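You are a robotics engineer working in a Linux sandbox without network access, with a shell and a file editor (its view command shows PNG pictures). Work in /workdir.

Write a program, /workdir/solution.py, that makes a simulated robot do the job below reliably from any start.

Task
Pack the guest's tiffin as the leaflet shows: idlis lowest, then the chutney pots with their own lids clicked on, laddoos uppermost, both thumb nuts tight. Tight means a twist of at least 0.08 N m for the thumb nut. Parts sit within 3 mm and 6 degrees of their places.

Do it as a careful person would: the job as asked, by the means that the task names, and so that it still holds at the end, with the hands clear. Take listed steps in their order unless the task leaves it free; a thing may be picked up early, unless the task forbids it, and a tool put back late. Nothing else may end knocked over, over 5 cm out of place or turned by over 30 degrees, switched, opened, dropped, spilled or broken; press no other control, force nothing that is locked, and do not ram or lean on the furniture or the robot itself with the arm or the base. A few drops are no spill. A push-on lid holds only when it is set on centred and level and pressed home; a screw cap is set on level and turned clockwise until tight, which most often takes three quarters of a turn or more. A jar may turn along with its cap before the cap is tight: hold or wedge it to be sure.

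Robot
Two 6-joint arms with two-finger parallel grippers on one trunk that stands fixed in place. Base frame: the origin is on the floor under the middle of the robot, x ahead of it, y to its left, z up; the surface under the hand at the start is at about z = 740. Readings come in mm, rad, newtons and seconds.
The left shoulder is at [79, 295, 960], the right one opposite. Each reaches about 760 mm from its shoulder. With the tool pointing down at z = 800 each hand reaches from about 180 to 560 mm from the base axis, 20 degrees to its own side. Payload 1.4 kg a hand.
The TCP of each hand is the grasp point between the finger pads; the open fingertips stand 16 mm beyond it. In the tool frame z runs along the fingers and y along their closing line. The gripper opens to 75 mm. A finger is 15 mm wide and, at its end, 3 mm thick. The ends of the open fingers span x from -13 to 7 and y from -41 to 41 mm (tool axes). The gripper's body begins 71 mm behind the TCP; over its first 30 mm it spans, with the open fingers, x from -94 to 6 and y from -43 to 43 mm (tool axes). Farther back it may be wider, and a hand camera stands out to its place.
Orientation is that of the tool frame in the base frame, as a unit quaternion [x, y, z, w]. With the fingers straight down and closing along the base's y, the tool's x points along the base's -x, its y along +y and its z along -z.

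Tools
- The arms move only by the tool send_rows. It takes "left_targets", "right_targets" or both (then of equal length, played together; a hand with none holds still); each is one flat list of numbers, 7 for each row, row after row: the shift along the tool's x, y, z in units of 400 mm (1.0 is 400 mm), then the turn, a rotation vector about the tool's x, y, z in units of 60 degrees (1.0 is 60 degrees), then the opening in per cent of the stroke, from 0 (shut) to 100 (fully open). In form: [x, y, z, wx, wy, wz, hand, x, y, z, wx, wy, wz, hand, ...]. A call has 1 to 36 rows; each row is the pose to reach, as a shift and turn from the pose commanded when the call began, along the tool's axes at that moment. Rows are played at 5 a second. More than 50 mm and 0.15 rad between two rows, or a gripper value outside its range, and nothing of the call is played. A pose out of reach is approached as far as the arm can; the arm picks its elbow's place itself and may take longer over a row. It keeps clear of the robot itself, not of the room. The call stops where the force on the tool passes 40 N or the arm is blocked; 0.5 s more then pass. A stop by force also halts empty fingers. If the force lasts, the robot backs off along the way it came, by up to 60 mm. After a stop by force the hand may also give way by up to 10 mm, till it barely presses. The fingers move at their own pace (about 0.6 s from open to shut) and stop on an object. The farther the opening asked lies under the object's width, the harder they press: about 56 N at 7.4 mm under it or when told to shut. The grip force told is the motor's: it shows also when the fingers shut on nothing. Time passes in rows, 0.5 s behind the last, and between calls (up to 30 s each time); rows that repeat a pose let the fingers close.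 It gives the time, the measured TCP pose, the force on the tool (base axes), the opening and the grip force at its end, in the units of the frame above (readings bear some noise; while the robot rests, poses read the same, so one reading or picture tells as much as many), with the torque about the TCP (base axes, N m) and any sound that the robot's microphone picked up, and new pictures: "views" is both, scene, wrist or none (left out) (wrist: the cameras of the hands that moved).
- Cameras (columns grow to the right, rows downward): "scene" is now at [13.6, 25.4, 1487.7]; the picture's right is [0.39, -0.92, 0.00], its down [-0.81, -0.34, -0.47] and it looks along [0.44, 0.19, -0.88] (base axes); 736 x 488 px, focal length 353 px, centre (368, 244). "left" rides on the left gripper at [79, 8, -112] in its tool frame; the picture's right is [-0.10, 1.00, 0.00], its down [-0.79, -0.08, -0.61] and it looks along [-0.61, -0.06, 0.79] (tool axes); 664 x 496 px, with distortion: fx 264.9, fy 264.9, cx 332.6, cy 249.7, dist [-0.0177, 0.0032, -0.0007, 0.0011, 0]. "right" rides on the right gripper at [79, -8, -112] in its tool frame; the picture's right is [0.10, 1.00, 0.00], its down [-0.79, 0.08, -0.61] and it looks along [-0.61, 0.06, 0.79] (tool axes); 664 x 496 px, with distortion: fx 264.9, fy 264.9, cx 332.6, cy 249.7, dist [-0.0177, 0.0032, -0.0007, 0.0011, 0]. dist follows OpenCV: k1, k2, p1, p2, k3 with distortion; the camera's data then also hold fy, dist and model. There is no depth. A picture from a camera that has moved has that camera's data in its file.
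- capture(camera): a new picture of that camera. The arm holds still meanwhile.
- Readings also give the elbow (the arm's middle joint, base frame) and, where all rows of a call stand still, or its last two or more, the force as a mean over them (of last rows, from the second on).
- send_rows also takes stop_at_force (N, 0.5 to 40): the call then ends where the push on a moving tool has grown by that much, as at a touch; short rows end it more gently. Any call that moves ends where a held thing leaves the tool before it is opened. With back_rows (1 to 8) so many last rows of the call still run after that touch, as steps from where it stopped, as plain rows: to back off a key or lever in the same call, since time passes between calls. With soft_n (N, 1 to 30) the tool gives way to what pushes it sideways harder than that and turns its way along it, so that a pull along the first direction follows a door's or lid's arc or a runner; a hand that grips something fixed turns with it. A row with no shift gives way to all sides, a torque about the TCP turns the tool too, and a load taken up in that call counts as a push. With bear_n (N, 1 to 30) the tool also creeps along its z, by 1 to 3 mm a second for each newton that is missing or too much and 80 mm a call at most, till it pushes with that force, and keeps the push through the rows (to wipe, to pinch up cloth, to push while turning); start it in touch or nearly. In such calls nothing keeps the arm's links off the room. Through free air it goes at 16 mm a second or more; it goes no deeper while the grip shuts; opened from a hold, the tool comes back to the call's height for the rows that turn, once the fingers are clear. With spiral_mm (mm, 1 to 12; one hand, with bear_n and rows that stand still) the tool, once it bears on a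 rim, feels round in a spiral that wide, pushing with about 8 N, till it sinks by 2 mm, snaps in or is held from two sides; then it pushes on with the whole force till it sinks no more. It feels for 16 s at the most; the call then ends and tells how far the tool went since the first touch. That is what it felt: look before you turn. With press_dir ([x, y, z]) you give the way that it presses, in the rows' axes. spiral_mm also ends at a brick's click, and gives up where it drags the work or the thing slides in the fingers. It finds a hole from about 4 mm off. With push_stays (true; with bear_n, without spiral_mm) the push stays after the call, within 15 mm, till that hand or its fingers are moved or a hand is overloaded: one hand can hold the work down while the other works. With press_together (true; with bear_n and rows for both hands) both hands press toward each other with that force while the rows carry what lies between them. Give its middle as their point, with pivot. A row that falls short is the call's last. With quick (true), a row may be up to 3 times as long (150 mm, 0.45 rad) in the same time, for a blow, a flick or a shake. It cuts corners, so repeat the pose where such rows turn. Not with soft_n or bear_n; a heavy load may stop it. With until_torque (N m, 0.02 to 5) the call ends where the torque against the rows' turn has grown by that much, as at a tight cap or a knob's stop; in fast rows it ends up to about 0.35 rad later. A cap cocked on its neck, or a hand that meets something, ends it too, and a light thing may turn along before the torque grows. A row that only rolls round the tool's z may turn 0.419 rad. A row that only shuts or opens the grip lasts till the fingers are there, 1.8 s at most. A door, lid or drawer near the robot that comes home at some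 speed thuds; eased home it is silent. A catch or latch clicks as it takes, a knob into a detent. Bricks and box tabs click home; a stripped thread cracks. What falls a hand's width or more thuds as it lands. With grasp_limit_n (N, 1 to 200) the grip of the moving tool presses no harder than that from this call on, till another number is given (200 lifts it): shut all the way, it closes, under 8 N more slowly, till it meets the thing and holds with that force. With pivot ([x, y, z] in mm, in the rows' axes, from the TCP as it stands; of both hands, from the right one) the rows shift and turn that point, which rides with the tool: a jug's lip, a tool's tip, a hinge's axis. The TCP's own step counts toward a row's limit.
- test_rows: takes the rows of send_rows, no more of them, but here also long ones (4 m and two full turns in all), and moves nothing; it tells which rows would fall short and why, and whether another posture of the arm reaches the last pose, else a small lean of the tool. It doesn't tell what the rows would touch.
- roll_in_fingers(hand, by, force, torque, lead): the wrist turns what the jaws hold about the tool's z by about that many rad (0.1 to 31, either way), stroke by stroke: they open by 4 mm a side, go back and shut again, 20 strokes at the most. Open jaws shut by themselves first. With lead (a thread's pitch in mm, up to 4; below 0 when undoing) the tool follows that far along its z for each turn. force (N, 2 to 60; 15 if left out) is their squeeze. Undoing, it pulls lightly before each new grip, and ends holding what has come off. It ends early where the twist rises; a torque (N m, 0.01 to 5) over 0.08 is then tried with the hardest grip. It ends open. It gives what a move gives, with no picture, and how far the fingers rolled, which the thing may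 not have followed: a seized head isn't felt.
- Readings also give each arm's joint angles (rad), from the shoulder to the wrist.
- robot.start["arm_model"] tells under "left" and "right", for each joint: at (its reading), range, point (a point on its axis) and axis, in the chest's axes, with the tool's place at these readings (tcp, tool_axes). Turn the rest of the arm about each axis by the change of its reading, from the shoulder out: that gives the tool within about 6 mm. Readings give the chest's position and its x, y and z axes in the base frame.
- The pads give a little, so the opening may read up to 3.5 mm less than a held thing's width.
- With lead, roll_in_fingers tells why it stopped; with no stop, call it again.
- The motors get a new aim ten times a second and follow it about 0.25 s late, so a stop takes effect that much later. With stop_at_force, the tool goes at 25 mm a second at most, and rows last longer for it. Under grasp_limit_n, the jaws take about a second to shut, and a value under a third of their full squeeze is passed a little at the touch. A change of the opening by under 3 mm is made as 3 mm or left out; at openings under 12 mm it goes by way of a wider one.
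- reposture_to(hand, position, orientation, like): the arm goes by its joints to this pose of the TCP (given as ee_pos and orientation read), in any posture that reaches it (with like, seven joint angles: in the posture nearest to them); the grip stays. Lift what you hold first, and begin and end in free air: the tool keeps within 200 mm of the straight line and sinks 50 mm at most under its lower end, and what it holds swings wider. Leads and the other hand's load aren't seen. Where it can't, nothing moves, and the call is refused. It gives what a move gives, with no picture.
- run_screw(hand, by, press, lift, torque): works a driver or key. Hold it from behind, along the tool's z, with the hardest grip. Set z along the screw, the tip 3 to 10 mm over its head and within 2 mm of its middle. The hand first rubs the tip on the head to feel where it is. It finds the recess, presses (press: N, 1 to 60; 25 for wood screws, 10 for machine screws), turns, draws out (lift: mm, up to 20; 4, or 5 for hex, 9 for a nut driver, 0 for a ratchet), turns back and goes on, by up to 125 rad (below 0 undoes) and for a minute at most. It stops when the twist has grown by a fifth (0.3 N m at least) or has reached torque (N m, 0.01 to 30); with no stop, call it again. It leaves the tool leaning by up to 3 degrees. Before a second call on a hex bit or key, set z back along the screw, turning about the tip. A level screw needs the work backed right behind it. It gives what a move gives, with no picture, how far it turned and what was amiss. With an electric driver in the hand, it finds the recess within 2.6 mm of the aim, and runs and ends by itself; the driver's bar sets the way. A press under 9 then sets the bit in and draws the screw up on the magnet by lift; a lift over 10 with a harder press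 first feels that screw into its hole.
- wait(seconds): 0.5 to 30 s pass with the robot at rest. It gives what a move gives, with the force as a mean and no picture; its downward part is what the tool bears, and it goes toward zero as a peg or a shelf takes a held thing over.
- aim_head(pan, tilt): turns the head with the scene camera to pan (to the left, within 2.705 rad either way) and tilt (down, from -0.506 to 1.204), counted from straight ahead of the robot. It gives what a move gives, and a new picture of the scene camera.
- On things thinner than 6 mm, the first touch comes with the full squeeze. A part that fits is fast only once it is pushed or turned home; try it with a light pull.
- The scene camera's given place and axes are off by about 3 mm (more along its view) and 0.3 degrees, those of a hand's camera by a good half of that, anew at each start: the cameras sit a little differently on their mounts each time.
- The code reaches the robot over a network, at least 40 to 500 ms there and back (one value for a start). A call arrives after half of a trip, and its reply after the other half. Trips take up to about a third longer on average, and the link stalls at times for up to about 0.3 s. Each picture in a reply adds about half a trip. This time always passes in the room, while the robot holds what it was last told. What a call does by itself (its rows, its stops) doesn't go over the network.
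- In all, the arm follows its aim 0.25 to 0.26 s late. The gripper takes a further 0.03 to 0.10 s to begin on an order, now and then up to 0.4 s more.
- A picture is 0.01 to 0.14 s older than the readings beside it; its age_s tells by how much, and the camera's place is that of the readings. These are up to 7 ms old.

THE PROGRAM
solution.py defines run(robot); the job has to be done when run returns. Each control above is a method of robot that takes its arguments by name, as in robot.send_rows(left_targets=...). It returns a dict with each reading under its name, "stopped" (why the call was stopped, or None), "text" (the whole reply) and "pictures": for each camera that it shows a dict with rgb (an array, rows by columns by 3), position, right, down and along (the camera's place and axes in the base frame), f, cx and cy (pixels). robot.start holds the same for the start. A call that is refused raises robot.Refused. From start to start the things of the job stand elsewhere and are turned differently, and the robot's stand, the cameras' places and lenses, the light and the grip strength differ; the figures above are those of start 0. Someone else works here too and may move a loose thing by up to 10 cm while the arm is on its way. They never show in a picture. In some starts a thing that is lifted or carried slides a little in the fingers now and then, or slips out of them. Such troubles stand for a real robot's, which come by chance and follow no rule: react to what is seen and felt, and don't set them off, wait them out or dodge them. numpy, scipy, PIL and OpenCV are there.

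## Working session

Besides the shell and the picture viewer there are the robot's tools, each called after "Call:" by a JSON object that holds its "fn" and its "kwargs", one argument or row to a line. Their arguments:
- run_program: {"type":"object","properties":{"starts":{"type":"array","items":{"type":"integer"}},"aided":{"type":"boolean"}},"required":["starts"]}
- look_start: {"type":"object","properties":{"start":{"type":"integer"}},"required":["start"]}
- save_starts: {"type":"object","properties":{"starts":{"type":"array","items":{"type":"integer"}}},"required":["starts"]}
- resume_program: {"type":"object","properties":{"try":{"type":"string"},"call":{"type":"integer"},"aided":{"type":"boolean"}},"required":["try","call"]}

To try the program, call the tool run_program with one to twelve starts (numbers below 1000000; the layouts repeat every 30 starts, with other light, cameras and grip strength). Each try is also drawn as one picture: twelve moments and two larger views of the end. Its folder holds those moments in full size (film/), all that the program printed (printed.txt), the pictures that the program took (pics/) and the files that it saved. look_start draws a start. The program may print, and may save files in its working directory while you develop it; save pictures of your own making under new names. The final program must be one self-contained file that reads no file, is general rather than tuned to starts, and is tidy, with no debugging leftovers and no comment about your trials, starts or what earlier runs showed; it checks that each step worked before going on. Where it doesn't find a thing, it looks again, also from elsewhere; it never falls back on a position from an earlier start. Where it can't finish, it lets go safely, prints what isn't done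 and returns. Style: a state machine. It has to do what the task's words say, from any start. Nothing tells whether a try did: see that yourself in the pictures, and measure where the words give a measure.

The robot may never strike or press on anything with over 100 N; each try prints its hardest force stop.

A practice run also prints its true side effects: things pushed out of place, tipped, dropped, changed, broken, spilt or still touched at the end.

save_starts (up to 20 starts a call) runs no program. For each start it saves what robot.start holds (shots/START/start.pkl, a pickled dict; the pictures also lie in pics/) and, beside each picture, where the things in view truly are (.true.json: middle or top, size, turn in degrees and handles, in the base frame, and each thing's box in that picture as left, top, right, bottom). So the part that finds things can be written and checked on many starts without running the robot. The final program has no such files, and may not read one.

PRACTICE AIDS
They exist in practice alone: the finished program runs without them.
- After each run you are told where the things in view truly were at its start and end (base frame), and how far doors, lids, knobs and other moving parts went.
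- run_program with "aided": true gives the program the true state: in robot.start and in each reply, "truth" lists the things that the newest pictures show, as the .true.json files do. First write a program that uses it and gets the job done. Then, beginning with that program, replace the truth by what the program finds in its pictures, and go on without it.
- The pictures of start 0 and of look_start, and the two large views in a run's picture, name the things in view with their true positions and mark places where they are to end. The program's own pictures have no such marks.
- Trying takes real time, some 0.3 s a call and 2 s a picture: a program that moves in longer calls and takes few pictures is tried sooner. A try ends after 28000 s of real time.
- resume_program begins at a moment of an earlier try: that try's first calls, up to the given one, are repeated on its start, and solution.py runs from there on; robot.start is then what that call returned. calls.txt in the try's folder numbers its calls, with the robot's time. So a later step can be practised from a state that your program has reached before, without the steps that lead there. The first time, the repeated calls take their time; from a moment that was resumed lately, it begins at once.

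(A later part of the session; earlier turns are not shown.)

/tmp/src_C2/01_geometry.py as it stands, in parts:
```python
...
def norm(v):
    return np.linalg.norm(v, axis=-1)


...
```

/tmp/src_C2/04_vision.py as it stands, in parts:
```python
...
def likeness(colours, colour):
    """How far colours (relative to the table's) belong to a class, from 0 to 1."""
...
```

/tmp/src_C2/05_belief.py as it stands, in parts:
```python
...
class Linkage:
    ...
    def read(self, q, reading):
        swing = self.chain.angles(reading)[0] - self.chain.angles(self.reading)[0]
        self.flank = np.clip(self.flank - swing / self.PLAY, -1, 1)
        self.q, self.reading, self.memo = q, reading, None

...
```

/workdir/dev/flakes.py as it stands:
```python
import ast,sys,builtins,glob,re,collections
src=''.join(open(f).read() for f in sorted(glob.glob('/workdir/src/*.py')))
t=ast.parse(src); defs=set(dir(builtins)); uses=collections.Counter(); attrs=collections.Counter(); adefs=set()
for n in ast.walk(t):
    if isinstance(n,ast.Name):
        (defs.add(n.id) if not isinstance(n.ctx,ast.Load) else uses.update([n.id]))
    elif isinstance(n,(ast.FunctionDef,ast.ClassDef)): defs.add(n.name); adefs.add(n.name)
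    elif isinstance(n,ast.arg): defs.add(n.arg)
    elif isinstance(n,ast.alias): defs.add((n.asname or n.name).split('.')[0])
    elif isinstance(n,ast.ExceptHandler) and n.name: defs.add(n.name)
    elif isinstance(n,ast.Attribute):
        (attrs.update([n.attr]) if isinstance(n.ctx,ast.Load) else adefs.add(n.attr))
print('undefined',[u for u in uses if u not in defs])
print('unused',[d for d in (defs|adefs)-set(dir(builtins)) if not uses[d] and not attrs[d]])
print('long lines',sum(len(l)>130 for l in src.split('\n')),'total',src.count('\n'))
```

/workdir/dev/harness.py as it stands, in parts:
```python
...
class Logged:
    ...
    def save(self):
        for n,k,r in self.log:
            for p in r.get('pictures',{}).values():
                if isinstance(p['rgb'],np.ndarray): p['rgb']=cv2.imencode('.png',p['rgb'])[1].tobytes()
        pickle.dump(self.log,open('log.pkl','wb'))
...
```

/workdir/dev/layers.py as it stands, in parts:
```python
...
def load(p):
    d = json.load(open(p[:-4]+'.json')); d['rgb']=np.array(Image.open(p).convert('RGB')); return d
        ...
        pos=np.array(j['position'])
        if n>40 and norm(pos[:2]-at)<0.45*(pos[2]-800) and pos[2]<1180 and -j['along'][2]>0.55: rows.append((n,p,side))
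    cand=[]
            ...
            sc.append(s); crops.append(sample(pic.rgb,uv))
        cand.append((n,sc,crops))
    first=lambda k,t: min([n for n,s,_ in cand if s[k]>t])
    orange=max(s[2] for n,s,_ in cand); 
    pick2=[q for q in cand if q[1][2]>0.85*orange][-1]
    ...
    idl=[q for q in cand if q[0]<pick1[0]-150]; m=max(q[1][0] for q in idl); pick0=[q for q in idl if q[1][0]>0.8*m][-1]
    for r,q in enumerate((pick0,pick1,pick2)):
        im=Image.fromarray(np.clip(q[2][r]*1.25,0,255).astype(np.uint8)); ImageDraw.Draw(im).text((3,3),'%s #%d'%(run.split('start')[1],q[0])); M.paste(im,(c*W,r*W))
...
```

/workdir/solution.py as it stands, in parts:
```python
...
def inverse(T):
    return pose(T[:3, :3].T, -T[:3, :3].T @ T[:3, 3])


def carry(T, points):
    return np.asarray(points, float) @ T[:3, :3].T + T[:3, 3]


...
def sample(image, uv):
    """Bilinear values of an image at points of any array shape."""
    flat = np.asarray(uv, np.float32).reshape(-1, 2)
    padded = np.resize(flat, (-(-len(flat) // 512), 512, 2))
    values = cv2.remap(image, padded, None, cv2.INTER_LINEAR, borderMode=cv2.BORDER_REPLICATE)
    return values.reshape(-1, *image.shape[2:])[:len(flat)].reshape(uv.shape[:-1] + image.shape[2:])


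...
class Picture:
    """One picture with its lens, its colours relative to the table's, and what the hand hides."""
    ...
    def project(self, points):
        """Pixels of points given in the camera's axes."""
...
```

View /tmp/l.png

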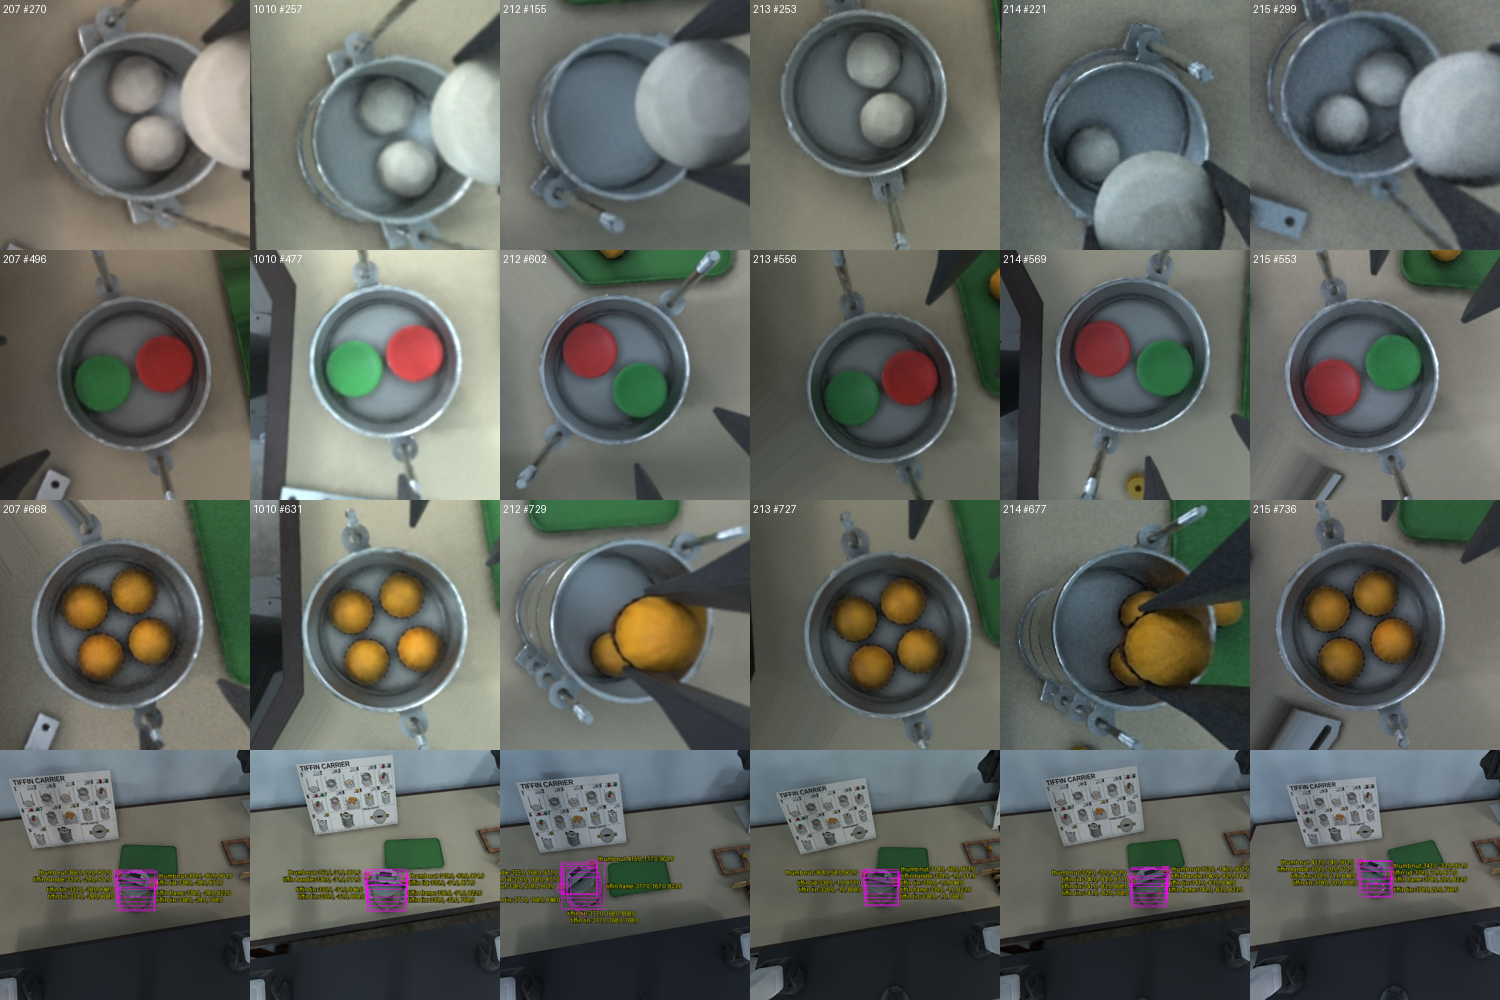

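Call:
{"fn": "run_program", "kwargs": {
  "starts": [216,217,218,219,220,221],
  "aided": false
}}

```text
start 216: the program ran to its end; ended at 2416 s after 1133 calls; force stops 0; side effects: none; picture: runs/038_start216/film.png
truly, at the start (base frame, mm): tiffin frame middle [480.0, 105.0, 823.0], turned 93.0 degrees; tiffin tin middle [355.0, 336.0, 763.0], turned -11.0 degrees; tiffin tin middle [362.0, 520.0, 763.0], turned -129.0 degrees; tiffin tin middle [550.0, 285.0, 763.0], turned 96.0 degrees; tiffin lid middle [592.0, 512.0, 752.0], turned 17.0 degrees; tiffin handle middle [329.0, 160.0, 761.0], turned -28.0 degrees; small idli middle [552.0, -44.0, 754.0], turned -90.0 degrees; small idli middle [553.0, -124.0, 754.0], turned -90.0 degrees; small idli middle [554.0, -204.0, 754.0], turned -90.0 degrees; laddoo middle [476.0, -27.0, 759.0], turned -90.0 degrees; laddoo middle [477.0, -92.0, 759.0], turned -90.0 degrees; laddoo middle [477.0, -157.0, 759.0], turned -90.0 degrees; laddoo middle [478.0, -222.0, 759.0], turned -90.0 degrees; green chutney pot middle [585.0, 74.0, 754.0], turned -89.0 degrees; red chutney pot middle [274.0, -198.0, 754.0], turned 20.0 degrees; thumb nut middle [306.0, -137.0, 746.0], turned 72.0 degrees
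truly, at the end (base frame, mm): tiffin frame middle [325.0, -1.0, 823.0], turned 83.0 degrees; tiffin tin middle [325.0, -1.0, 768.0], turned -97.0 degrees; tiffin tin middle [325.0, -1.0, 808.0], turned 83.0 degrees; tiffin tin middle [325.0, -1.0, 848.0], turned -96.0 degrees; tiffin lid middle [325.0, 0.0, 877.0], turned 83.0 degrees; tiffin handle middle [324.0, -1.0, 911.0], turned -96.0 degrees; thumb nut middle [333.0, 63.0, 901.0], turned -55.0 degrees; thumb nut middle [318.0, -64.0, 901.0], turned 154.0 degrees
In place: tin (1.2 mm off)
In place: idli (0.9 mm off)
Setback: the idli has moved
In place: idli (0.7 mm off), idli (1.4 mm off)
In place: idli (0.8 mm off), idli (1.4 mm off), idli (1.3 mm off)
In place: tin (0.8 mm off)
In place: green pot (1.3 mm off)
In place: green pot (1.2 mm off), red pot (2.2 mm off)
Setback: the red pot does not sit right
In place: closed green pot (1.6 mm off)
In place: closed green pot (1.6 mm off), red pot (1.6 mm off)
Setback: the red pot does not sit right
In place: closed green pot (1.8 mm off)
In place: closed green pot (1.6 mm off), closed red pot (1.2 mm off)
In place: tin (0.8 mm off)
In place: laddoo (1.7 mm off)
In place: laddoo (1.2 mm off), laddoo (0.4 mm off)
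In place: laddoo (1.2 mm off), laddoo (0.7 mm off), laddoo (0.4 mm off)
In place: laddoo (1.6 mm off), laddoo (0.5 mm off), laddoo (0.3 mm off), laddoo (0.9 mm off)
In place: lid (0.9 mm off)
In place: thumb nut (2.2 mm off)
In place: thumb nut (0.3 mm off)
Tight: thumb nut, after 6.1 turns
Tight: thumb nut, after 6.0 turns
Tight: thumb nut, after 6.1 turns

start 217: the program ran to its end; ended at 2727 s after 1282 calls; force stops 0; side effects: none; picture: runs/038_start217/film.png
truly, at the start (base frame, mm): tiffin frame middle [468.0, 173.0, 823.0], turned 58.0 degrees; tiffin tin middle [384.0, 380.0, 763.0], turned -55.0 degrees; tiffin tin middle [390.0, 647.0, 763.0], turned 105.0 degrees; tiffin tin middle [563.0, 360.0, 763.0], turned -83.0 degrees; tiffin lid middle [627.0, 562.0, 752.0], turned -103.0 degrees; tiffin handle middle [322.0, 125.0, 761.0], turned 83.0 degrees; small idli middle [630.0, 5.0, 754.0], turned -91.0 degrees; small idli middle [628.0, -75.0, 754.0], turned -91.0 degrees; small idli middle [627.0, -155.0, 754.0], turned -91.0 degrees; laddoo middle [554.0, 25.0, 759.0], turned -91.0 degrees; laddoo middle [553.0, -40.0, 759.0], turned -91.0 degrees; laddoo middle [551.0, -105.0, 759.0], turned -91.0 degrees; laddoo middle [550.0, -170.0, 759.0], turned -91.0 degrees; green chutney pot middle [337.0, -149.0, 754.0], turned 2.0 degrees; red chutney pot middle [501.0, -270.0, 754.0], turned 146.0 degrees; thumb nut middle [435.0, -138.0, 746.0], turned -56.0 degrees
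truly, at the end (base frame, mm): tiffin frame middle [367.0, -22.0, 823.0], turned 65.0 degrees; tiffin tin middle [367.0, -22.0, 768.0], turned -115.0 degrees; tiffin tin middle [367.0, -21.0, 808.0], turned -114.0 degrees; tiffin tin middle [367.0, -22.0, 848.0], turned -114.0 degrees; tiffin lid middle [367.0, -22.0, 877.0], turned 66.0 degrees; tiffin handle middle [366.0, -22.0, 912.0], turned 66.0 degrees; thumb nut middle [341.0, -80.0, 901.0], turned -137.0 degrees; thumb nut middle [394.0, 36.0, 901.0], turned 90.0 degrees
In place: tin (0.9 mm off)
In place: idli (1.0 mm off)
Setback: the tiffin is not to be seen
Setback: the idli does not sit right
In place: idli (0.8 mm off)
Setback: the tiffin is not to be seen
In place: idli (0.9 mm off), idli (1.1 mm off)
In place: idli (0.8 mm off), idli (1.5 mm off), idli (1.2 mm off)
In place: tin (1.2 mm off)
In place: green pot (0.9 mm off)
Setback: the red pot does not sit right
In place: green pot (0.8 mm off)
Setback: the red pot does not sit right
In place: green pot (0.9 mm off)
In place: green pot (0.8 mm off), red pot (1.0 mm off)
In place: red pot (1.3 mm off), closed green pot (1.5 mm off)
In place: closed green pot (1.5 mm off), closed red pot (1.4 mm off)
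In place: tin (0.7 mm off)
In place: laddoo (0.6 mm off)
In place: laddoo (0.1 mm off), laddoo (1.1 mm off)
In place: laddoo (0.3 mm off), laddoo (0.6 mm off), laddoo (0.7 mm off)
In place: laddoo (0.4 mm off), laddoo (0.9 mm off), laddoo (1.0 mm off), laddoo (0.6 mm off)
In place: lid (0.5 mm off)
In place: handle (0.6 mm off)
In place: thumb nut (1.9 mm off)
In place: thumb nut (1.6 mm off)
Tight: thumb nut, after 6.1 turns
Tight: thumb nut, after 6.1 turns
Tight: thumb nut, after 6.1 turns

start 218: the program ran to its end; ended at 2322 s after 1081 calls; force stops 0; side effects: none; picture: runs/038_start218/film.png
truly, at the start (base frame, mm): tiffin frame middle [478.0, 124.0, 823.0], turned -9.0 degrees; tiffin tin middle [293.0, 287.0, 763.0], turned 97.0 degrees; tiffin tin middle [245.0, 478.0, 763.0], turned -130.0 degrees; tiffin tin middle [467.0, 342.0, 763.0], turned 10.0 degrees; tiffin lid middle [527.0, 542.0, 752.0], turned 16.0 degrees; tiffin handle middle [269.0, 126.0, 761.0], turned -5.0 degrees; small idli middle [512.0, -25.0, 754.0], turned -90.0 degrees; small idli middle [512.0, -105.0, 754.0], turned -90.0 degrees; small idli middle [512.0, -185.0, 754.0], turned -90.0 degrees; laddoo middle [436.0, -7.0, 759.0], turned -90.0 degrees; laddoo middle [436.0, -72.0, 759.0], turned -90.0 degrees; laddoo middle [436.0, -137.0, 759.0], turned -90.0 degrees; laddoo middle [436.0, -202.0, 759.0], turned -90.0 degrees; green chutney pot middle [318.0, -294.0, 754.0], turned -101.0 degrees; red chutney pot middle [247.0, -12.0, 754.0], turned -51.0 degrees; thumb nut middle [356.0, 40.0, 746.0], turned -117.0 degrees
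truly, at the end (base frame, mm): tiffin frame middle [299.0, -73.0, 823.0], turned -84.0 degrees; tiffin tin middle [299.0, -73.0, 768.0], turned 95.0 degrees; tiffin tin middle [300.0, -73.0, 848.0], turned 96.0 degrees; tiffin tin middle [299.0, -73.0, 808.0], turned -84.0 degrees; tiffin lid middle [300.0, -73.0, 877.0], turned -84.0 degrees; tiffin handle middle [299.0, -73.0, 911.0], turned -84.0 degrees; thumb nut middle [293.0, -10.0, 901.0], turned 120.0 degrees; thumb nut middle [306.0, -137.0, 901.0], turned 125.0 degrees
In place: tin (0.8 mm off)
In place: idli (1.6 mm off)
In place: idli (2.1 mm off), idli (1.0 mm off)
In place: idli (1.7 mm off), idli (1.3 mm off), idli (1.7 mm off)
In place: tin (1.0 mm off)
In place: green pot (0.5 mm off)
In place: green pot (0.4 mm off), red pot (1.8 mm off)
In place: red pot (1.1 mm off), closed green pot (1.6 mm off)
In place: closed green pot (1.7 mm off), closed red pot (1.9 mm off)
In place: tin (0.5 mm off)
In place: laddoo (1.2 mm off)
In place: laddoo (1.0 mm off), laddoo (1.6 mm off)
In place: laddoo (1.0 mm off), laddoo (1.6 mm off), laddoo (2.1 mm off)
In place: laddoo (1.1 mm off), laddoo (1.3 mm off), laddoo (2.2 mm off), laddoo (1.7 mm off)
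Setback: the lid cannot be put in as it is held
In place: lid (1.4 mm off)
In place: handle (1.0 mm off)
In place: thumb nut (1.2 mm off)
In place: thumb nut (1.3 mm off)
Tight: thumb nut, after 6.0 turns
Tight: thumb nut, after 6.1 turns
Tight: thumb nut, after 6.4 turns

start 219: the program ran to its end; ended at 2317 s after 1089 calls; force stops 0; side effects: none; picture: runs/038_start219/film.png
truly, at the start (base frame, mm): tiffin frame middle [564.0, 114.0, 823.0], turned 89.0 degrees; tiffin tin middle [401.0, 337.0, 763.0], turned -97.0 degrees; tiffin tin middle [411.0, 505.0, 763.0], turned -162.0 degrees; tiffin tin middle [609.0, 365.0, 763.0], turned 178.0 degrees; tiffin lid middle [647.0, 555.0, 752.0], turned -68.0 degrees; tiffin handle middle [347.0, 131.0, 761.0], turned -94.0 degrees; small idli middle [588.0, -130.0, 754.0], turned -93.0 degrees; small idli middle [583.0, -210.0, 754.0], turned -93.0 degrees; small idli middle [579.0, -290.0, 754.0], turned -93.0 degrees; laddoo middle [513.0, -108.0, 759.0], turned -93.0 degrees; laddoo middle [509.0, -173.0, 759.0], turned -93.0 degrees; laddoo middle [505.0, -238.0, 759.0], turned -93.0 degrees; laddoo middle [502.0, -303.0, 759.0], turned -93.0 degrees; green chutney pot middle [379.0, -3.0, 754.0], turned -36.0 degrees; red chutney pot middle [392.0, -93.0, 754.0], turned 88.0 degrees; thumb nut middle [384.0, -210.0, 746.0], turned 176.0 degrees
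truly, at the end (base frame, mm): tiffin frame middle [366.0, -57.0, 823.0], turned 104.0 degrees; tiffin tin middle [367.0, -56.0, 768.0], turned 104.0 degrees; tiffin tin middle [366.0, -56.0, 808.0], turned 104.0 degrees; tiffin tin middle [367.0, -56.0, 848.0], turned 104.0 degrees; tiffin lid middle [366.0, -56.0, 877.0], turned -76.0 degrees; tiffin handle middle [366.0, -56.0, 911.0], turned -76.0 degrees; thumb nut middle [382.0, -119.0, 901.0], turned -128.0 degrees; thumb nut middle [351.0, 5.0, 901.0], turned 33.0 degrees
In place: tin (0.7 mm off)
In place: idli (0.7 mm off)
In place: idli (0.1 mm off), idli (1.2 mm off)
Setback: the idli does not sit right
In place: idli (0.2 mm off), idli (0.8 mm off)
Setback: the idli does not sit right
In place: idli (0.4 mm off), idli (1.3 mm off)
In place: idli (0.3 mm off), idli (0.7 mm off), idli (0.5 mm off)
In place: tin (0.7 mm off)
In place: green pot (1.4 mm off)
In place: green pot (1.2 mm off), red pot (1.9 mm off)
In place: red pot (2.0 mm off), closed green pot (2.1 mm off)
In place: closed green pot (1.7 mm off), closed red pot (1.6 mm off)
In place: tin (0.3 mm off)
In place: laddoo (1.0 mm off)
In place: laddoo (0.7 mm off), laddoo (0.9 mm off)
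In place: laddoo (1.0 mm off), laddoo (1.0 mm off), laddoo (0.9 mm off)
In place: laddoo (0.6 mm off), laddoo (0.7 mm off), laddoo (0.8 mm off), laddoo (0.9 mm off)
In place: lid (0.6 mm off)
In place: handle (1.2 mm off)
In place: thumb nut (0.6 mm off)
In place: thumb nut (1.2 mm off)
Tight: thumb nut, after 6.0 turns
Tight: thumb nut, after 6.1 turns
Tight: thumb nut, after 6.1 turns

start 220: the program ran to its end; ended at 2271 s after 1072 calls; force stops 0; side effects: none; picture: runs/038_start220/film.png
truly, at the start (base frame, mm): tiffin frame middle [527.0, 169.0, 823.0], turned -141.0 degrees; tiffin tin middle [352.0, 371.0, 763.0], turned -92.0 degrees; tiffin tin middle [403.0, 605.0, 763.0], turned -121.0 degrees; tiffin tin middle [498.0, 354.0, 763.0], turned -85.0 degrees; tiffin lid middle [666.0, 570.0, 752.0], turned 63.0 degrees; tiffin handle middle [400.0, 127.0, 761.0], turned -91.0 degrees; small idli middle [577.0, -9.0, 754.0], turned -90.0 degrees; small idli middle [577.0, -89.0, 754.0], turned -90.0 degrees; small idli middle [578.0, -169.0, 754.0], turned -90.0 degrees; laddoo middle [501.0, 8.0, 759.0], turned -90.0 degrees; laddoo middle [501.0, -57.0, 759.0], turned -90.0 degrees; laddoo middle [501.0, -122.0, 759.0], turned -90.0 degrees; laddoo middle [502.0, -187.0, 759.0], turned -90.0 degrees; green chutney pot middle [335.0, -40.0, 754.0], turned -119.0 degrees; red chutney pot middle [357.0, -107.0, 754.0], turned -17.0 degrees; thumb nut middle [388.0, -269.0, 746.0], turned 12.0 degrees
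truly, at the end (base frame, mm): tiffin frame middle [337.0, -63.0, 823.0], turned -110.0 degrees; tiffin tin middle [336.0, -64.0, 848.0], turned 69.0 degrees; tiffin tin middle [337.0, -64.0, 768.0], turned 70.0 degrees; tiffin tin middle [337.0, -63.0, 808.0], turned 70.0 degrees; tiffin lid middle [337.0, -63.0, 877.0], turned -110.0 degrees; tiffin handle middle [336.0, -62.0, 911.0], turned -110.0 degrees; thumb nut middle [359.0, -3.0, 901.0], turned 121.0 degrees; thumb nut middle [314.0, -123.0, 901.0], turned -69.0 degrees
Setback: the tin is not to be seen
In place: tin (0.5 mm off)
In place: idli (1.1 mm off)
In place: idli (0.9 mm off), idli (0.6 mm off)
In place: idli (0.3 mm off), idli (0.2 mm off), idli (1.8 mm off)
In place: tin (0.8 mm off)
In place: green pot (0.4 mm off)
In place: green pot (0.2 mm off), red pot (0.6 mm off)
In place: red pot (0.6 mm off), closed green pot (1.1 mm off)
In place: closed green pot (1.4 mm off), closed red pot (1.2 mm off)
In place: tin (1.5 mm off)
In place: laddoo (0.7 mm off)
In place: laddoo (0.2 mm off), laddoo (1.0 mm off)
In place: laddoo (0.8 mm off), laddoo (0.8 mm off), laddoo (2.0 mm off)
In place: laddoo (0.9 mm off), laddoo (0.9 mm off), laddoo (1.5 mm off), laddoo (0.5 mm off)
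In place: lid (0.7 mm off)
In place: handle (1.2 mm off)
In place: thumb nut (1.5 mm off)
In place: thumb nut (1.3 mm off)
Tight: thumb nut, after 6.1 turns
Tight: thumb nut, after 6.1 turns
Tight: thumb nut, after 6.1 turns

start 221: the program ran to its end; ended at 2590 s after 1251 calls; force stops 0; side effects: none; picture: runs/038_start221/film.png
truly, at the start (base frame, mm): tiffin frame middle [475.0, 99.0, 823.0], turned -178.0 degrees; tiffin tin middle [342.0, 301.0, 763.0], turned -104.0 degrees; tiffin tin middle [337.0, 517.0, 763.0], turned -126.0 degrees; tiffin tin middle [550.0, 258.0, 763.0], turned -96.0 degrees; tiffin lid middle [537.0, 506.0, 752.0], turned 68.0 degrees; tiffin handle middle [312.0, 127.0, 761.0], turned -62.0 degrees; small idli middle [589.0, -115.0, 754.0], turned -96.0 degrees; small idli middle [581.0, -195.0, 754.0], turned -96.0 degrees; small idli middle [574.0, -275.0, 754.0], turned -96.0 degrees; laddoo middle [515.0, -90.0, 759.0], turned -96.0 degrees; laddoo middle [509.0, -155.0, 759.0], turned -96.0 degrees; laddoo middle [503.0, -220.0, 759.0], turned -96.0 degrees; laddoo middle [496.0, -284.0, 759.0], turned -96.0 degrees; green chutney pot middle [295.0, -83.0, 754.0], turned -70.0 degrees; red chutney pot middle [396.0, -319.0, 754.0], turned -121.0 degrees; thumb nut middle [394.0, -185.0, 746.0], turned -128.0 degrees
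truly, at the end (base frame, mm): tiffin frame middle [332.0, 59.0, 823.0], turned 65.0 degrees; tiffin tin middle [333.0, 59.0, 768.0], turned -115.0 degrees; tiffin tin middle [332.0, 59.0, 808.0], turned 65.0 degrees; tiffin tin middle [332.0, 59.0, 848.0], turned -115.0 degrees; tiffin lid middle [331.0, 58.0, 877.0], turned 65.0 degrees; tiffin handle middle [331.0, 59.0, 912.0], turned -115.0 degrees; thumb nut middle [360.0, 117.0, 901.0], turned -153.0 degrees; thumb nut middle [305.0, 2.0, 901.0], turned -61.0 degrees
In place: tin (0.9 mm off)
Setback: the idli has moved
In place: idli (1.2 mm off)
Setback: the idli does not sit right
In place: idli (1.4 mm off)
In place: idli (2.0 mm off), idli (0.9 mm off)
In place: idli (1.4 mm off), idli (0.9 mm off), idli (0.4 mm off)
In place: tin (0.5 mm off)
In place: green pot (1.6 mm off)
In place: green pot (2.0 mm off), red pot (1.5 mm off)
In place: red pot (1.1 mm off), closed green pot (1.6 mm off)
Setback: the red pot does not sit right
In place: closed green pot (1.7 mm off)
In place: closed green pot (1.5 mm off), closed red pot (1.8 mm off)
In place: tin (0.7 mm off)
Setback: the left hand was stopped: stopped in row 6 (left hand): the held thing left the tool; the commanded pose is now the measured one
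In place: laddoo (1.5 mm off)
In place: laddoo (1.1 mm off), laddoo (0.8 mm off)
In place: laddoo (1.1 mm off), laddoo (1.6 mm off), laddoo (1.2 mm off)
In place: laddoo (1.4 mm off), laddoo (1.0 mm off), laddoo (1.7 mm off), laddoo (1.3 mm off)
Setback: the left hand was stopped: stopped in row 6 (left hand): the held thing left the tool; the commanded pose is now the measured one
In place: lid (0.5 mm off)
In place: handle (0.6 mm off)
In place: thumb nut (1.9 mm off)
In place: thumb nut (1.1 mm off)
Tight: thumb nut, after 6.1 turns
Tight: thumb nut, after 6.1 turns
Tight: thumb nut, after 6.2 turns
```

```bash
md5sum /workdir/solution.py
```

```text
13ceef0c34dc7bf99186c066e89ed2ce  /workdir/solution.py
```

```bash
cd /workdir; export OMP_NUM_THREADS=1; python - <<'EOF'
s=open('dev/layers.py').read()
s=s.replace("norm(pos[:2]-at)<0.45*(pos[2]-800) and pos[2]<1180 and -j['along'][2]>0.55","norm(pos[:2]-at)<0.3*(pos[2]-790) and 900<pos[2]<1200 and -j['along'][2]>0.55")
s=s.replace("""    first=lambda""","""    sel=[]
    first=lambda""")
a=s.index("    orange=max("); b=s.index("    for r,q in enumerate")
s=s[:a]+"""    pick2=[q for q in cand if q[1][2]>0.15][-1]
    pick1=[q for q in cand if q[0]<pick2[0] and q[1][1]>0.06][-1]
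    tops=[q[0] for q in cand if q[3]>0.02 and q[0]>200]
    pick0=[q for q in cand if q[0]<min(tops) and q[1][0]>0.08]; pick0=(pick0 or [q for q in cand if q[0]<min(tops)])[-1]
"""+s[b:]
s=s.replace("cand.append((n,sc,crops))","cand.append((n,sc,crops,max((likeness(col,k)>0.5)[norm(g)<45].mean() for k in ('olive','salmon'))))")
open('dev/layers.py','w').write(s)
EOF
(timeout 170 python dev/layers.py /tmp/l1.png runs/037_start207:338:-28 runs/037_start1010:336:-31 runs/037_start212:377:167 runs/037_start213:339:-1 runs/037_start214:341:-83 runs/037_start215:378:20 & timeout 170 python dev/layers.py /tmp/l2.png runs/038_start216:325:-1 runs/038_start217:367:-22 runs/038_start218:299:-73 runs/038_start219:366:-57 runs/038_start220:337:-63 runs/038_start221:332:59; wait); grep -n "left the tool\|stopped" runs/038_start221/calls.txt | head
```

```text
(no output)
```

View /tmp/l1.png

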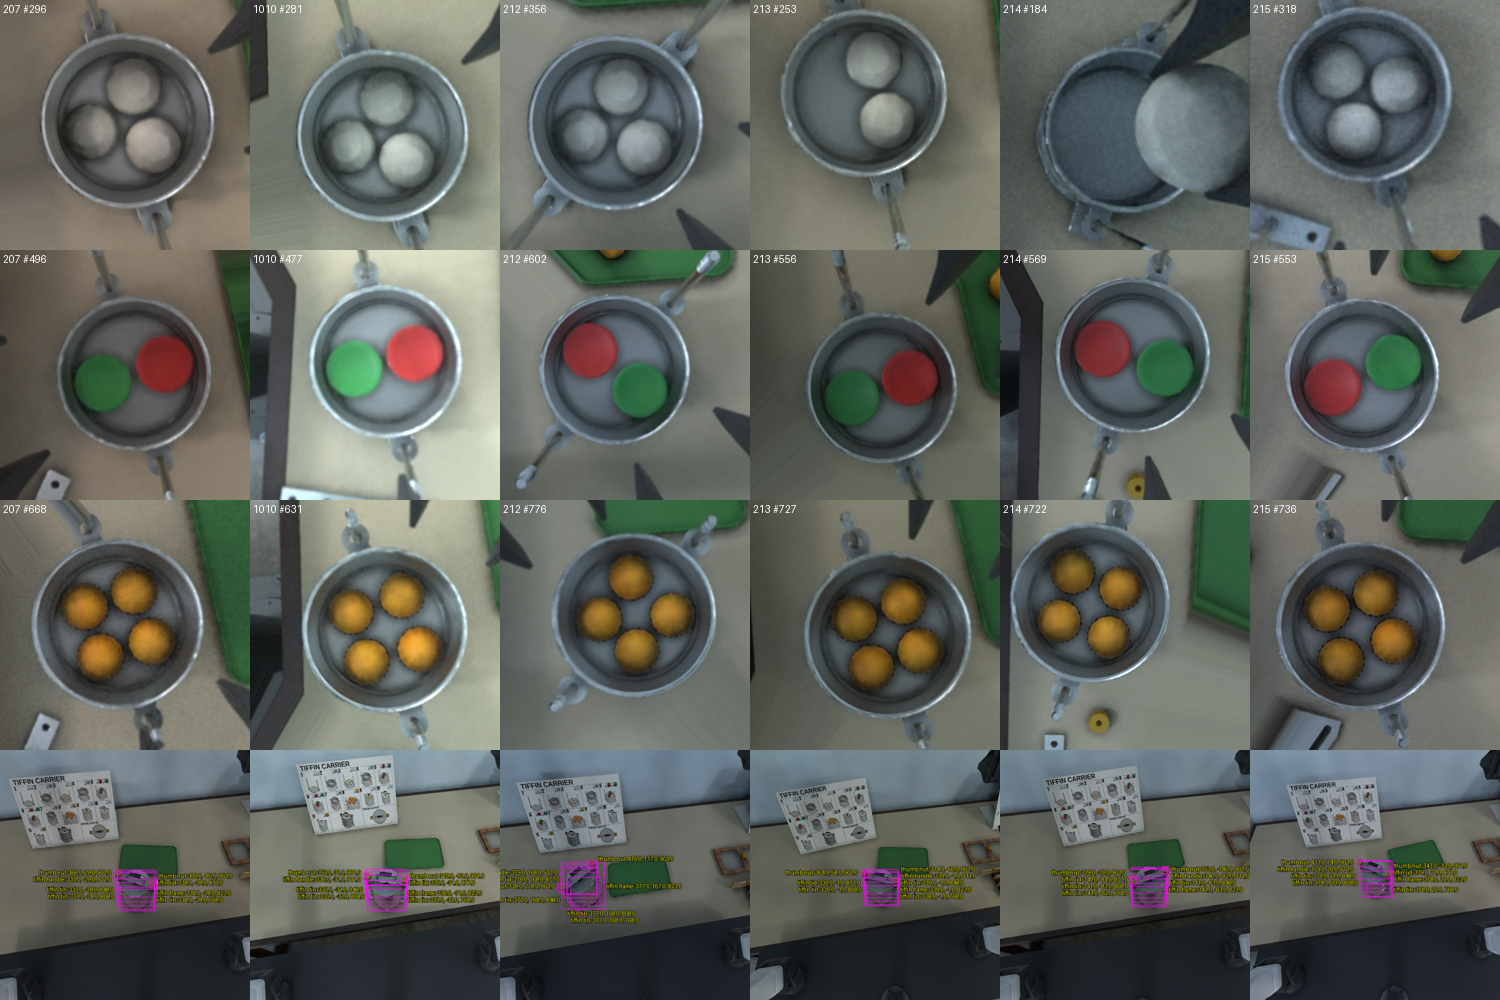

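View /tmp/l2.png

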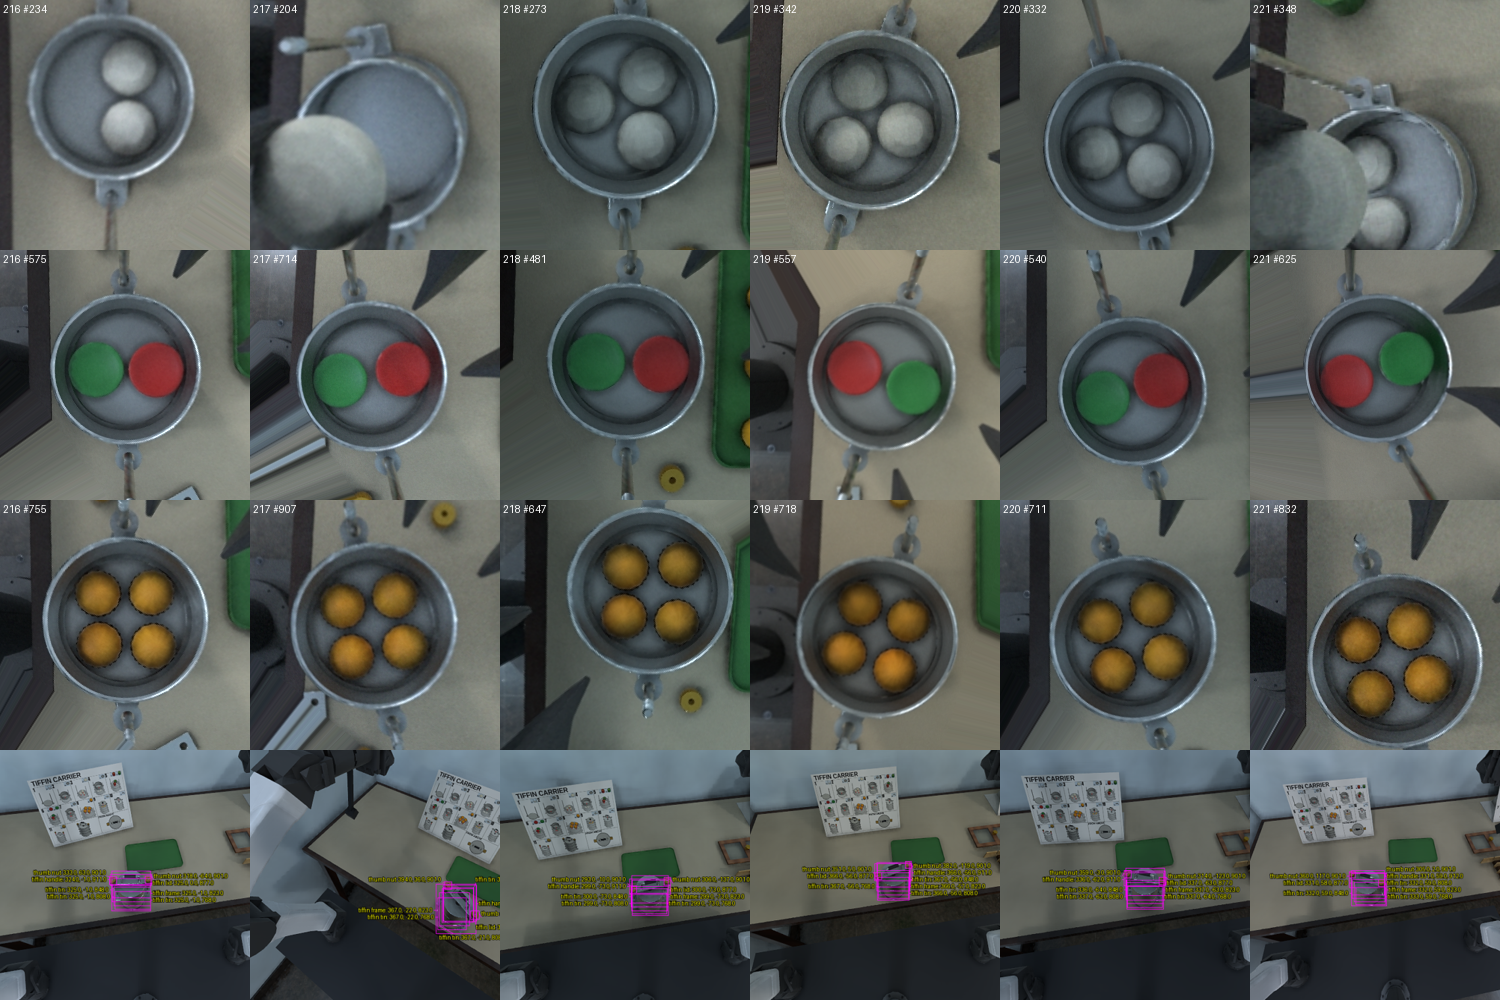

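View /workdir/runs/038_start221/film.png

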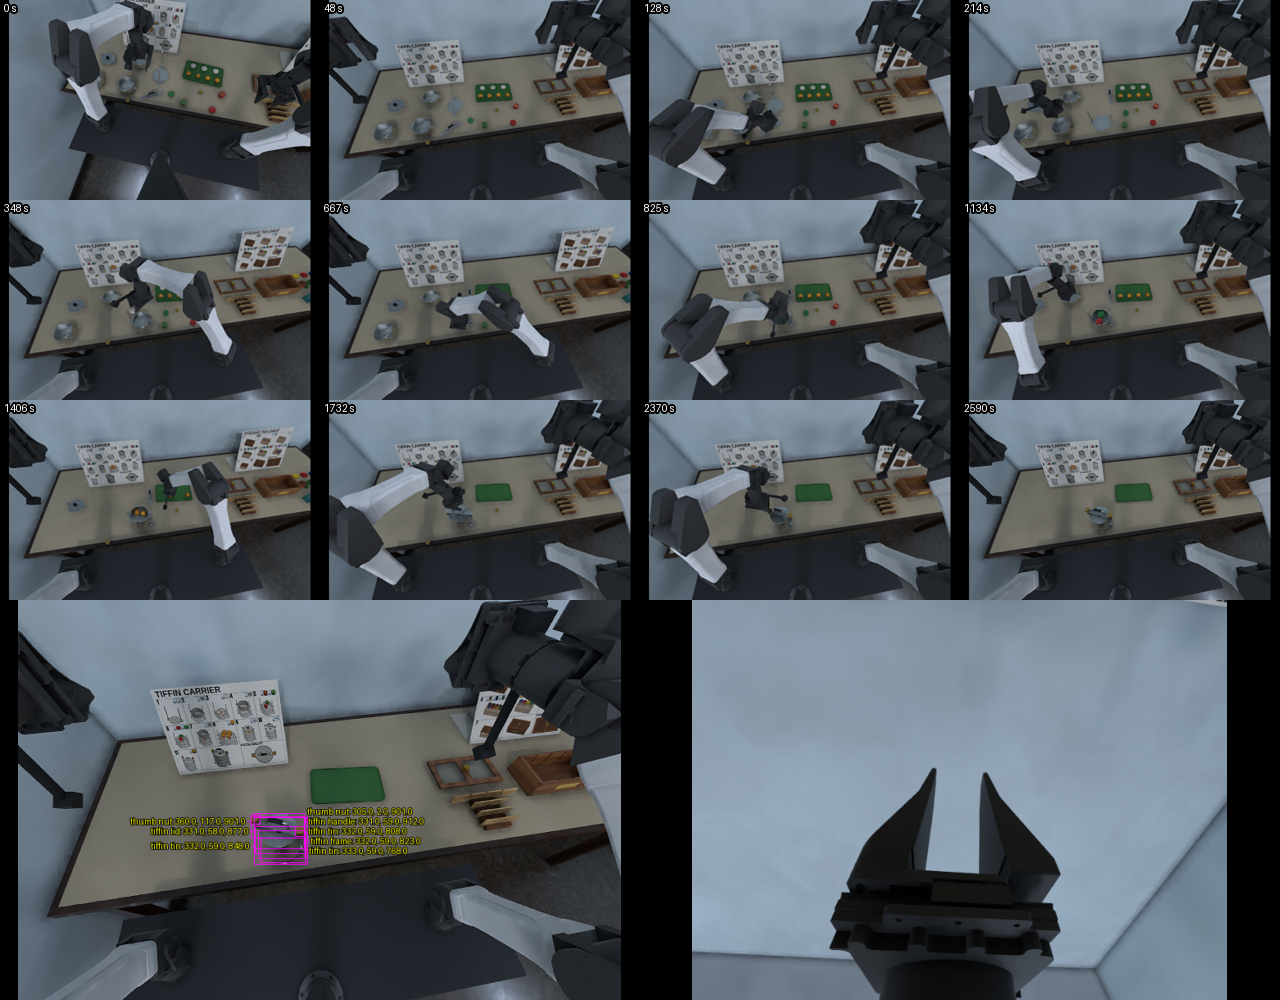

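```bash
cd /workdir; export OMP_NUM_THREADS=1; cat > dev/idl.py <<'EOF'
import sys, json, glob
import numpy as np
from PIL import Image, ImageDraw
sys.path.insert(0,'/workdir')
from solution import *
R=[('037_start213',339,-1,255,380),('037_start214',341,-83,270,420),('038_start216',325,-1,236,360),('038_start217',367,-22,330,500),('038_start221',332,59,350,450)]
W=190; M=Image.new('RGB',(W*8,W*5))
for r,(run,x,y,lo,hi) in enumerate(R):
    at=np.array([x,y]); c=0
    for p in sorted(glob.glob(f'runs/{run}/pics/*t.png'),key=lambda p:int(p.split('/')[-1].split('_')[0])):
        n=int(p.split('/')[-1].split('_')[0]); j=json.load(open(p[:-4]+'.json')); pos=np.array(j['position'])
        if lo<n<hi and norm(pos[:2]-at)<0.27*(pos[2]-760) and pos[2]<1200 and c<8:
            j['rgb']=np.array(Image.open(p).convert('RGB')); pic=Picture(j,np.ones(3))
            g=np.dstack(np.meshgrid(np.linspace(-85,85,W),np.linspace(-85,85,W)))
            uv=pic.project(carry(inverse(pic.given),np.dstack([g+at,np.full((W,W),765)])))
            im=Image.fromarray(np.clip(sample(pic.rgb,uv)*1.25,0,255).astype(np.uint8)); ImageDraw.Draw(im).text((3,3),'%s #%d'%(run[9:],n)); M.paste(im,(c*W,r*W)); c+=1
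M.save('/tmp/i.png')
EOF
python dev/idl.py; md5sum solution.py runs/038_start221/solution.py runs/037_start207/solution.py; python dev/flakes.py; grep -n "^import\|^from\|open(\|print(" solution.py; grep -n -i "#.*\(start [0-9]\|trial\|earlier run\|todo\|debug\)" solution.py; head -14 solution.py
```

```text
13ceef0c34dc7bf99186c066e89ed2ce  solution.py
13ceef0c34dc7bf99186c066e89ed2ce  runs/038_start221/solution.py
13ceef0c34dc7bf99186c066e89ed2ce  runs/037_start207/solution.py
undefined []
unused ['_']
long lines 0 total 2736
8:import functools
9:import itertools
10:from dataclasses import dataclass, replace
12:import cv2
13:import numpy as np
14:from scipy.spatial.transform import Rotation
664:def footprint(kind, placed, xy, margin=0.0):
674:    inner, outer = (footprint(kind, placed, xy, high) & ~footprint(kind, placed, xy, low)
1266:            return [thing for thing in self.things if not thing.held and footprint(thing.kind, thing.pose(), placed[:2, 3], 5)]
2012:    def lower_and_open(self):
2467:            print("Setback:", setback)
2670:                print("Setback: the %s does not sit right" % other.kind.name)
2673:            print("In place:", ", ".join(placed))
2689:        print("Tight: thumb nut, after %.1f turns" % step.thing.turns)
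2724:                    arm.lower_and_open()
2727:                print("Setback:", setback)
2730:                print("Not done: putting in the", step.kind.name)
2732:            print("Not done: tightening a thumb nut")
"""Packs a three-tier tiffin carrier in the order of its leaflet.

The program is a state machine (see Job).  Every picture refines one estimate of
where the parts are and of how far the soft arms lie from their readings; every
move is planned against that estimate, and every step is checked before the next.
Lengths are in mm and angles in rad, in the robot's base frame.
"""
import functools
import itertools
from dataclasses import dataclass, replace

import cv2
import numpy as np
from scipy.spatial.transform import Rotation
```

View /tmp/i.png

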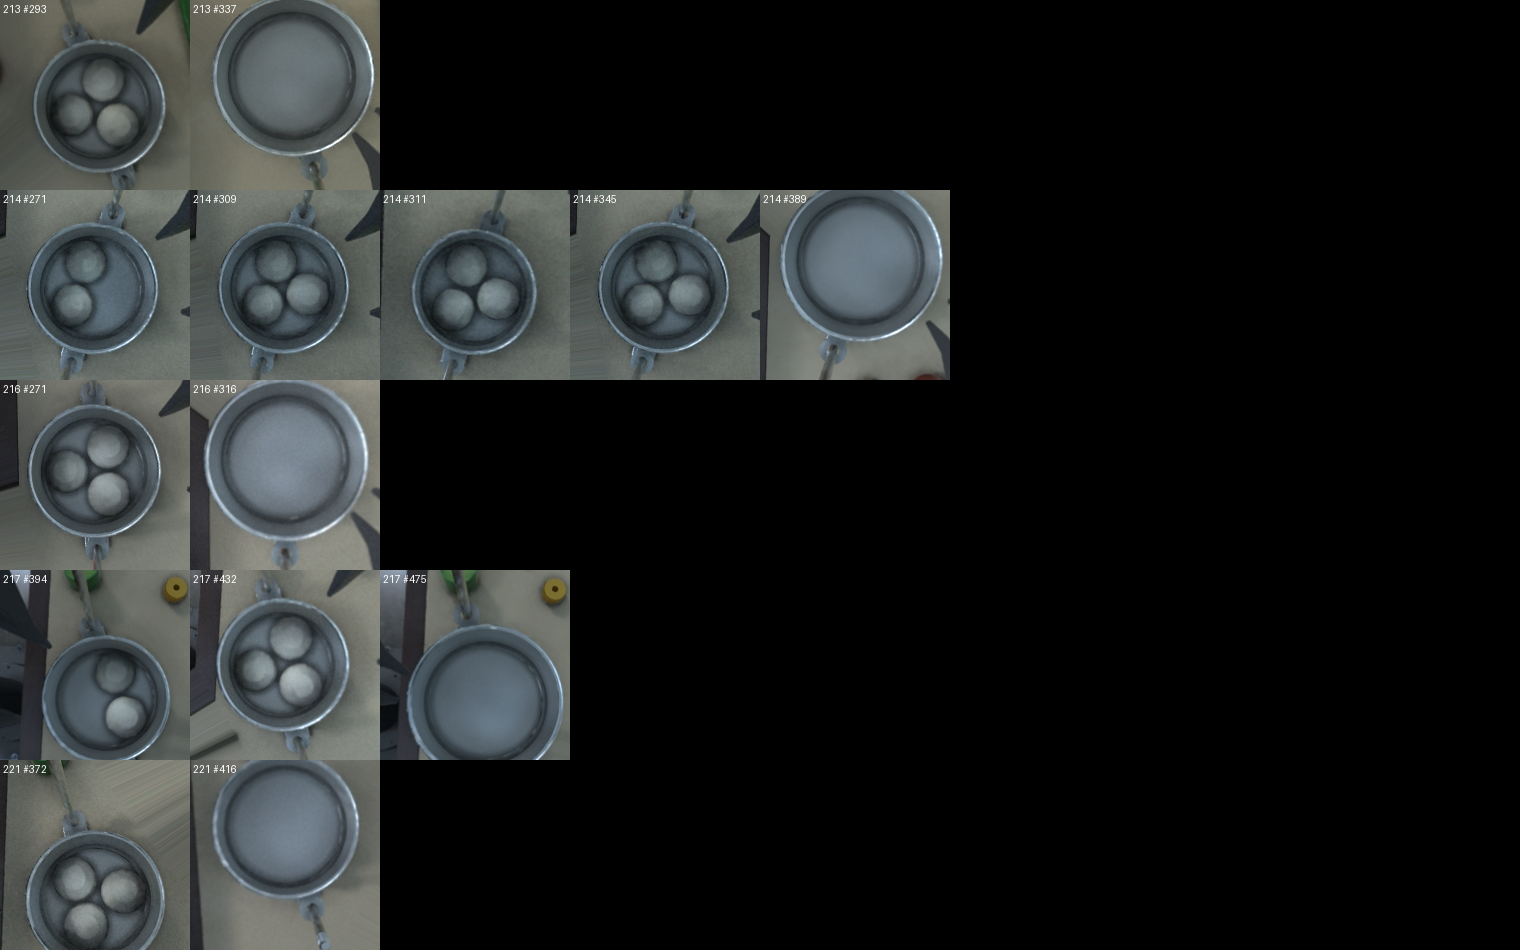

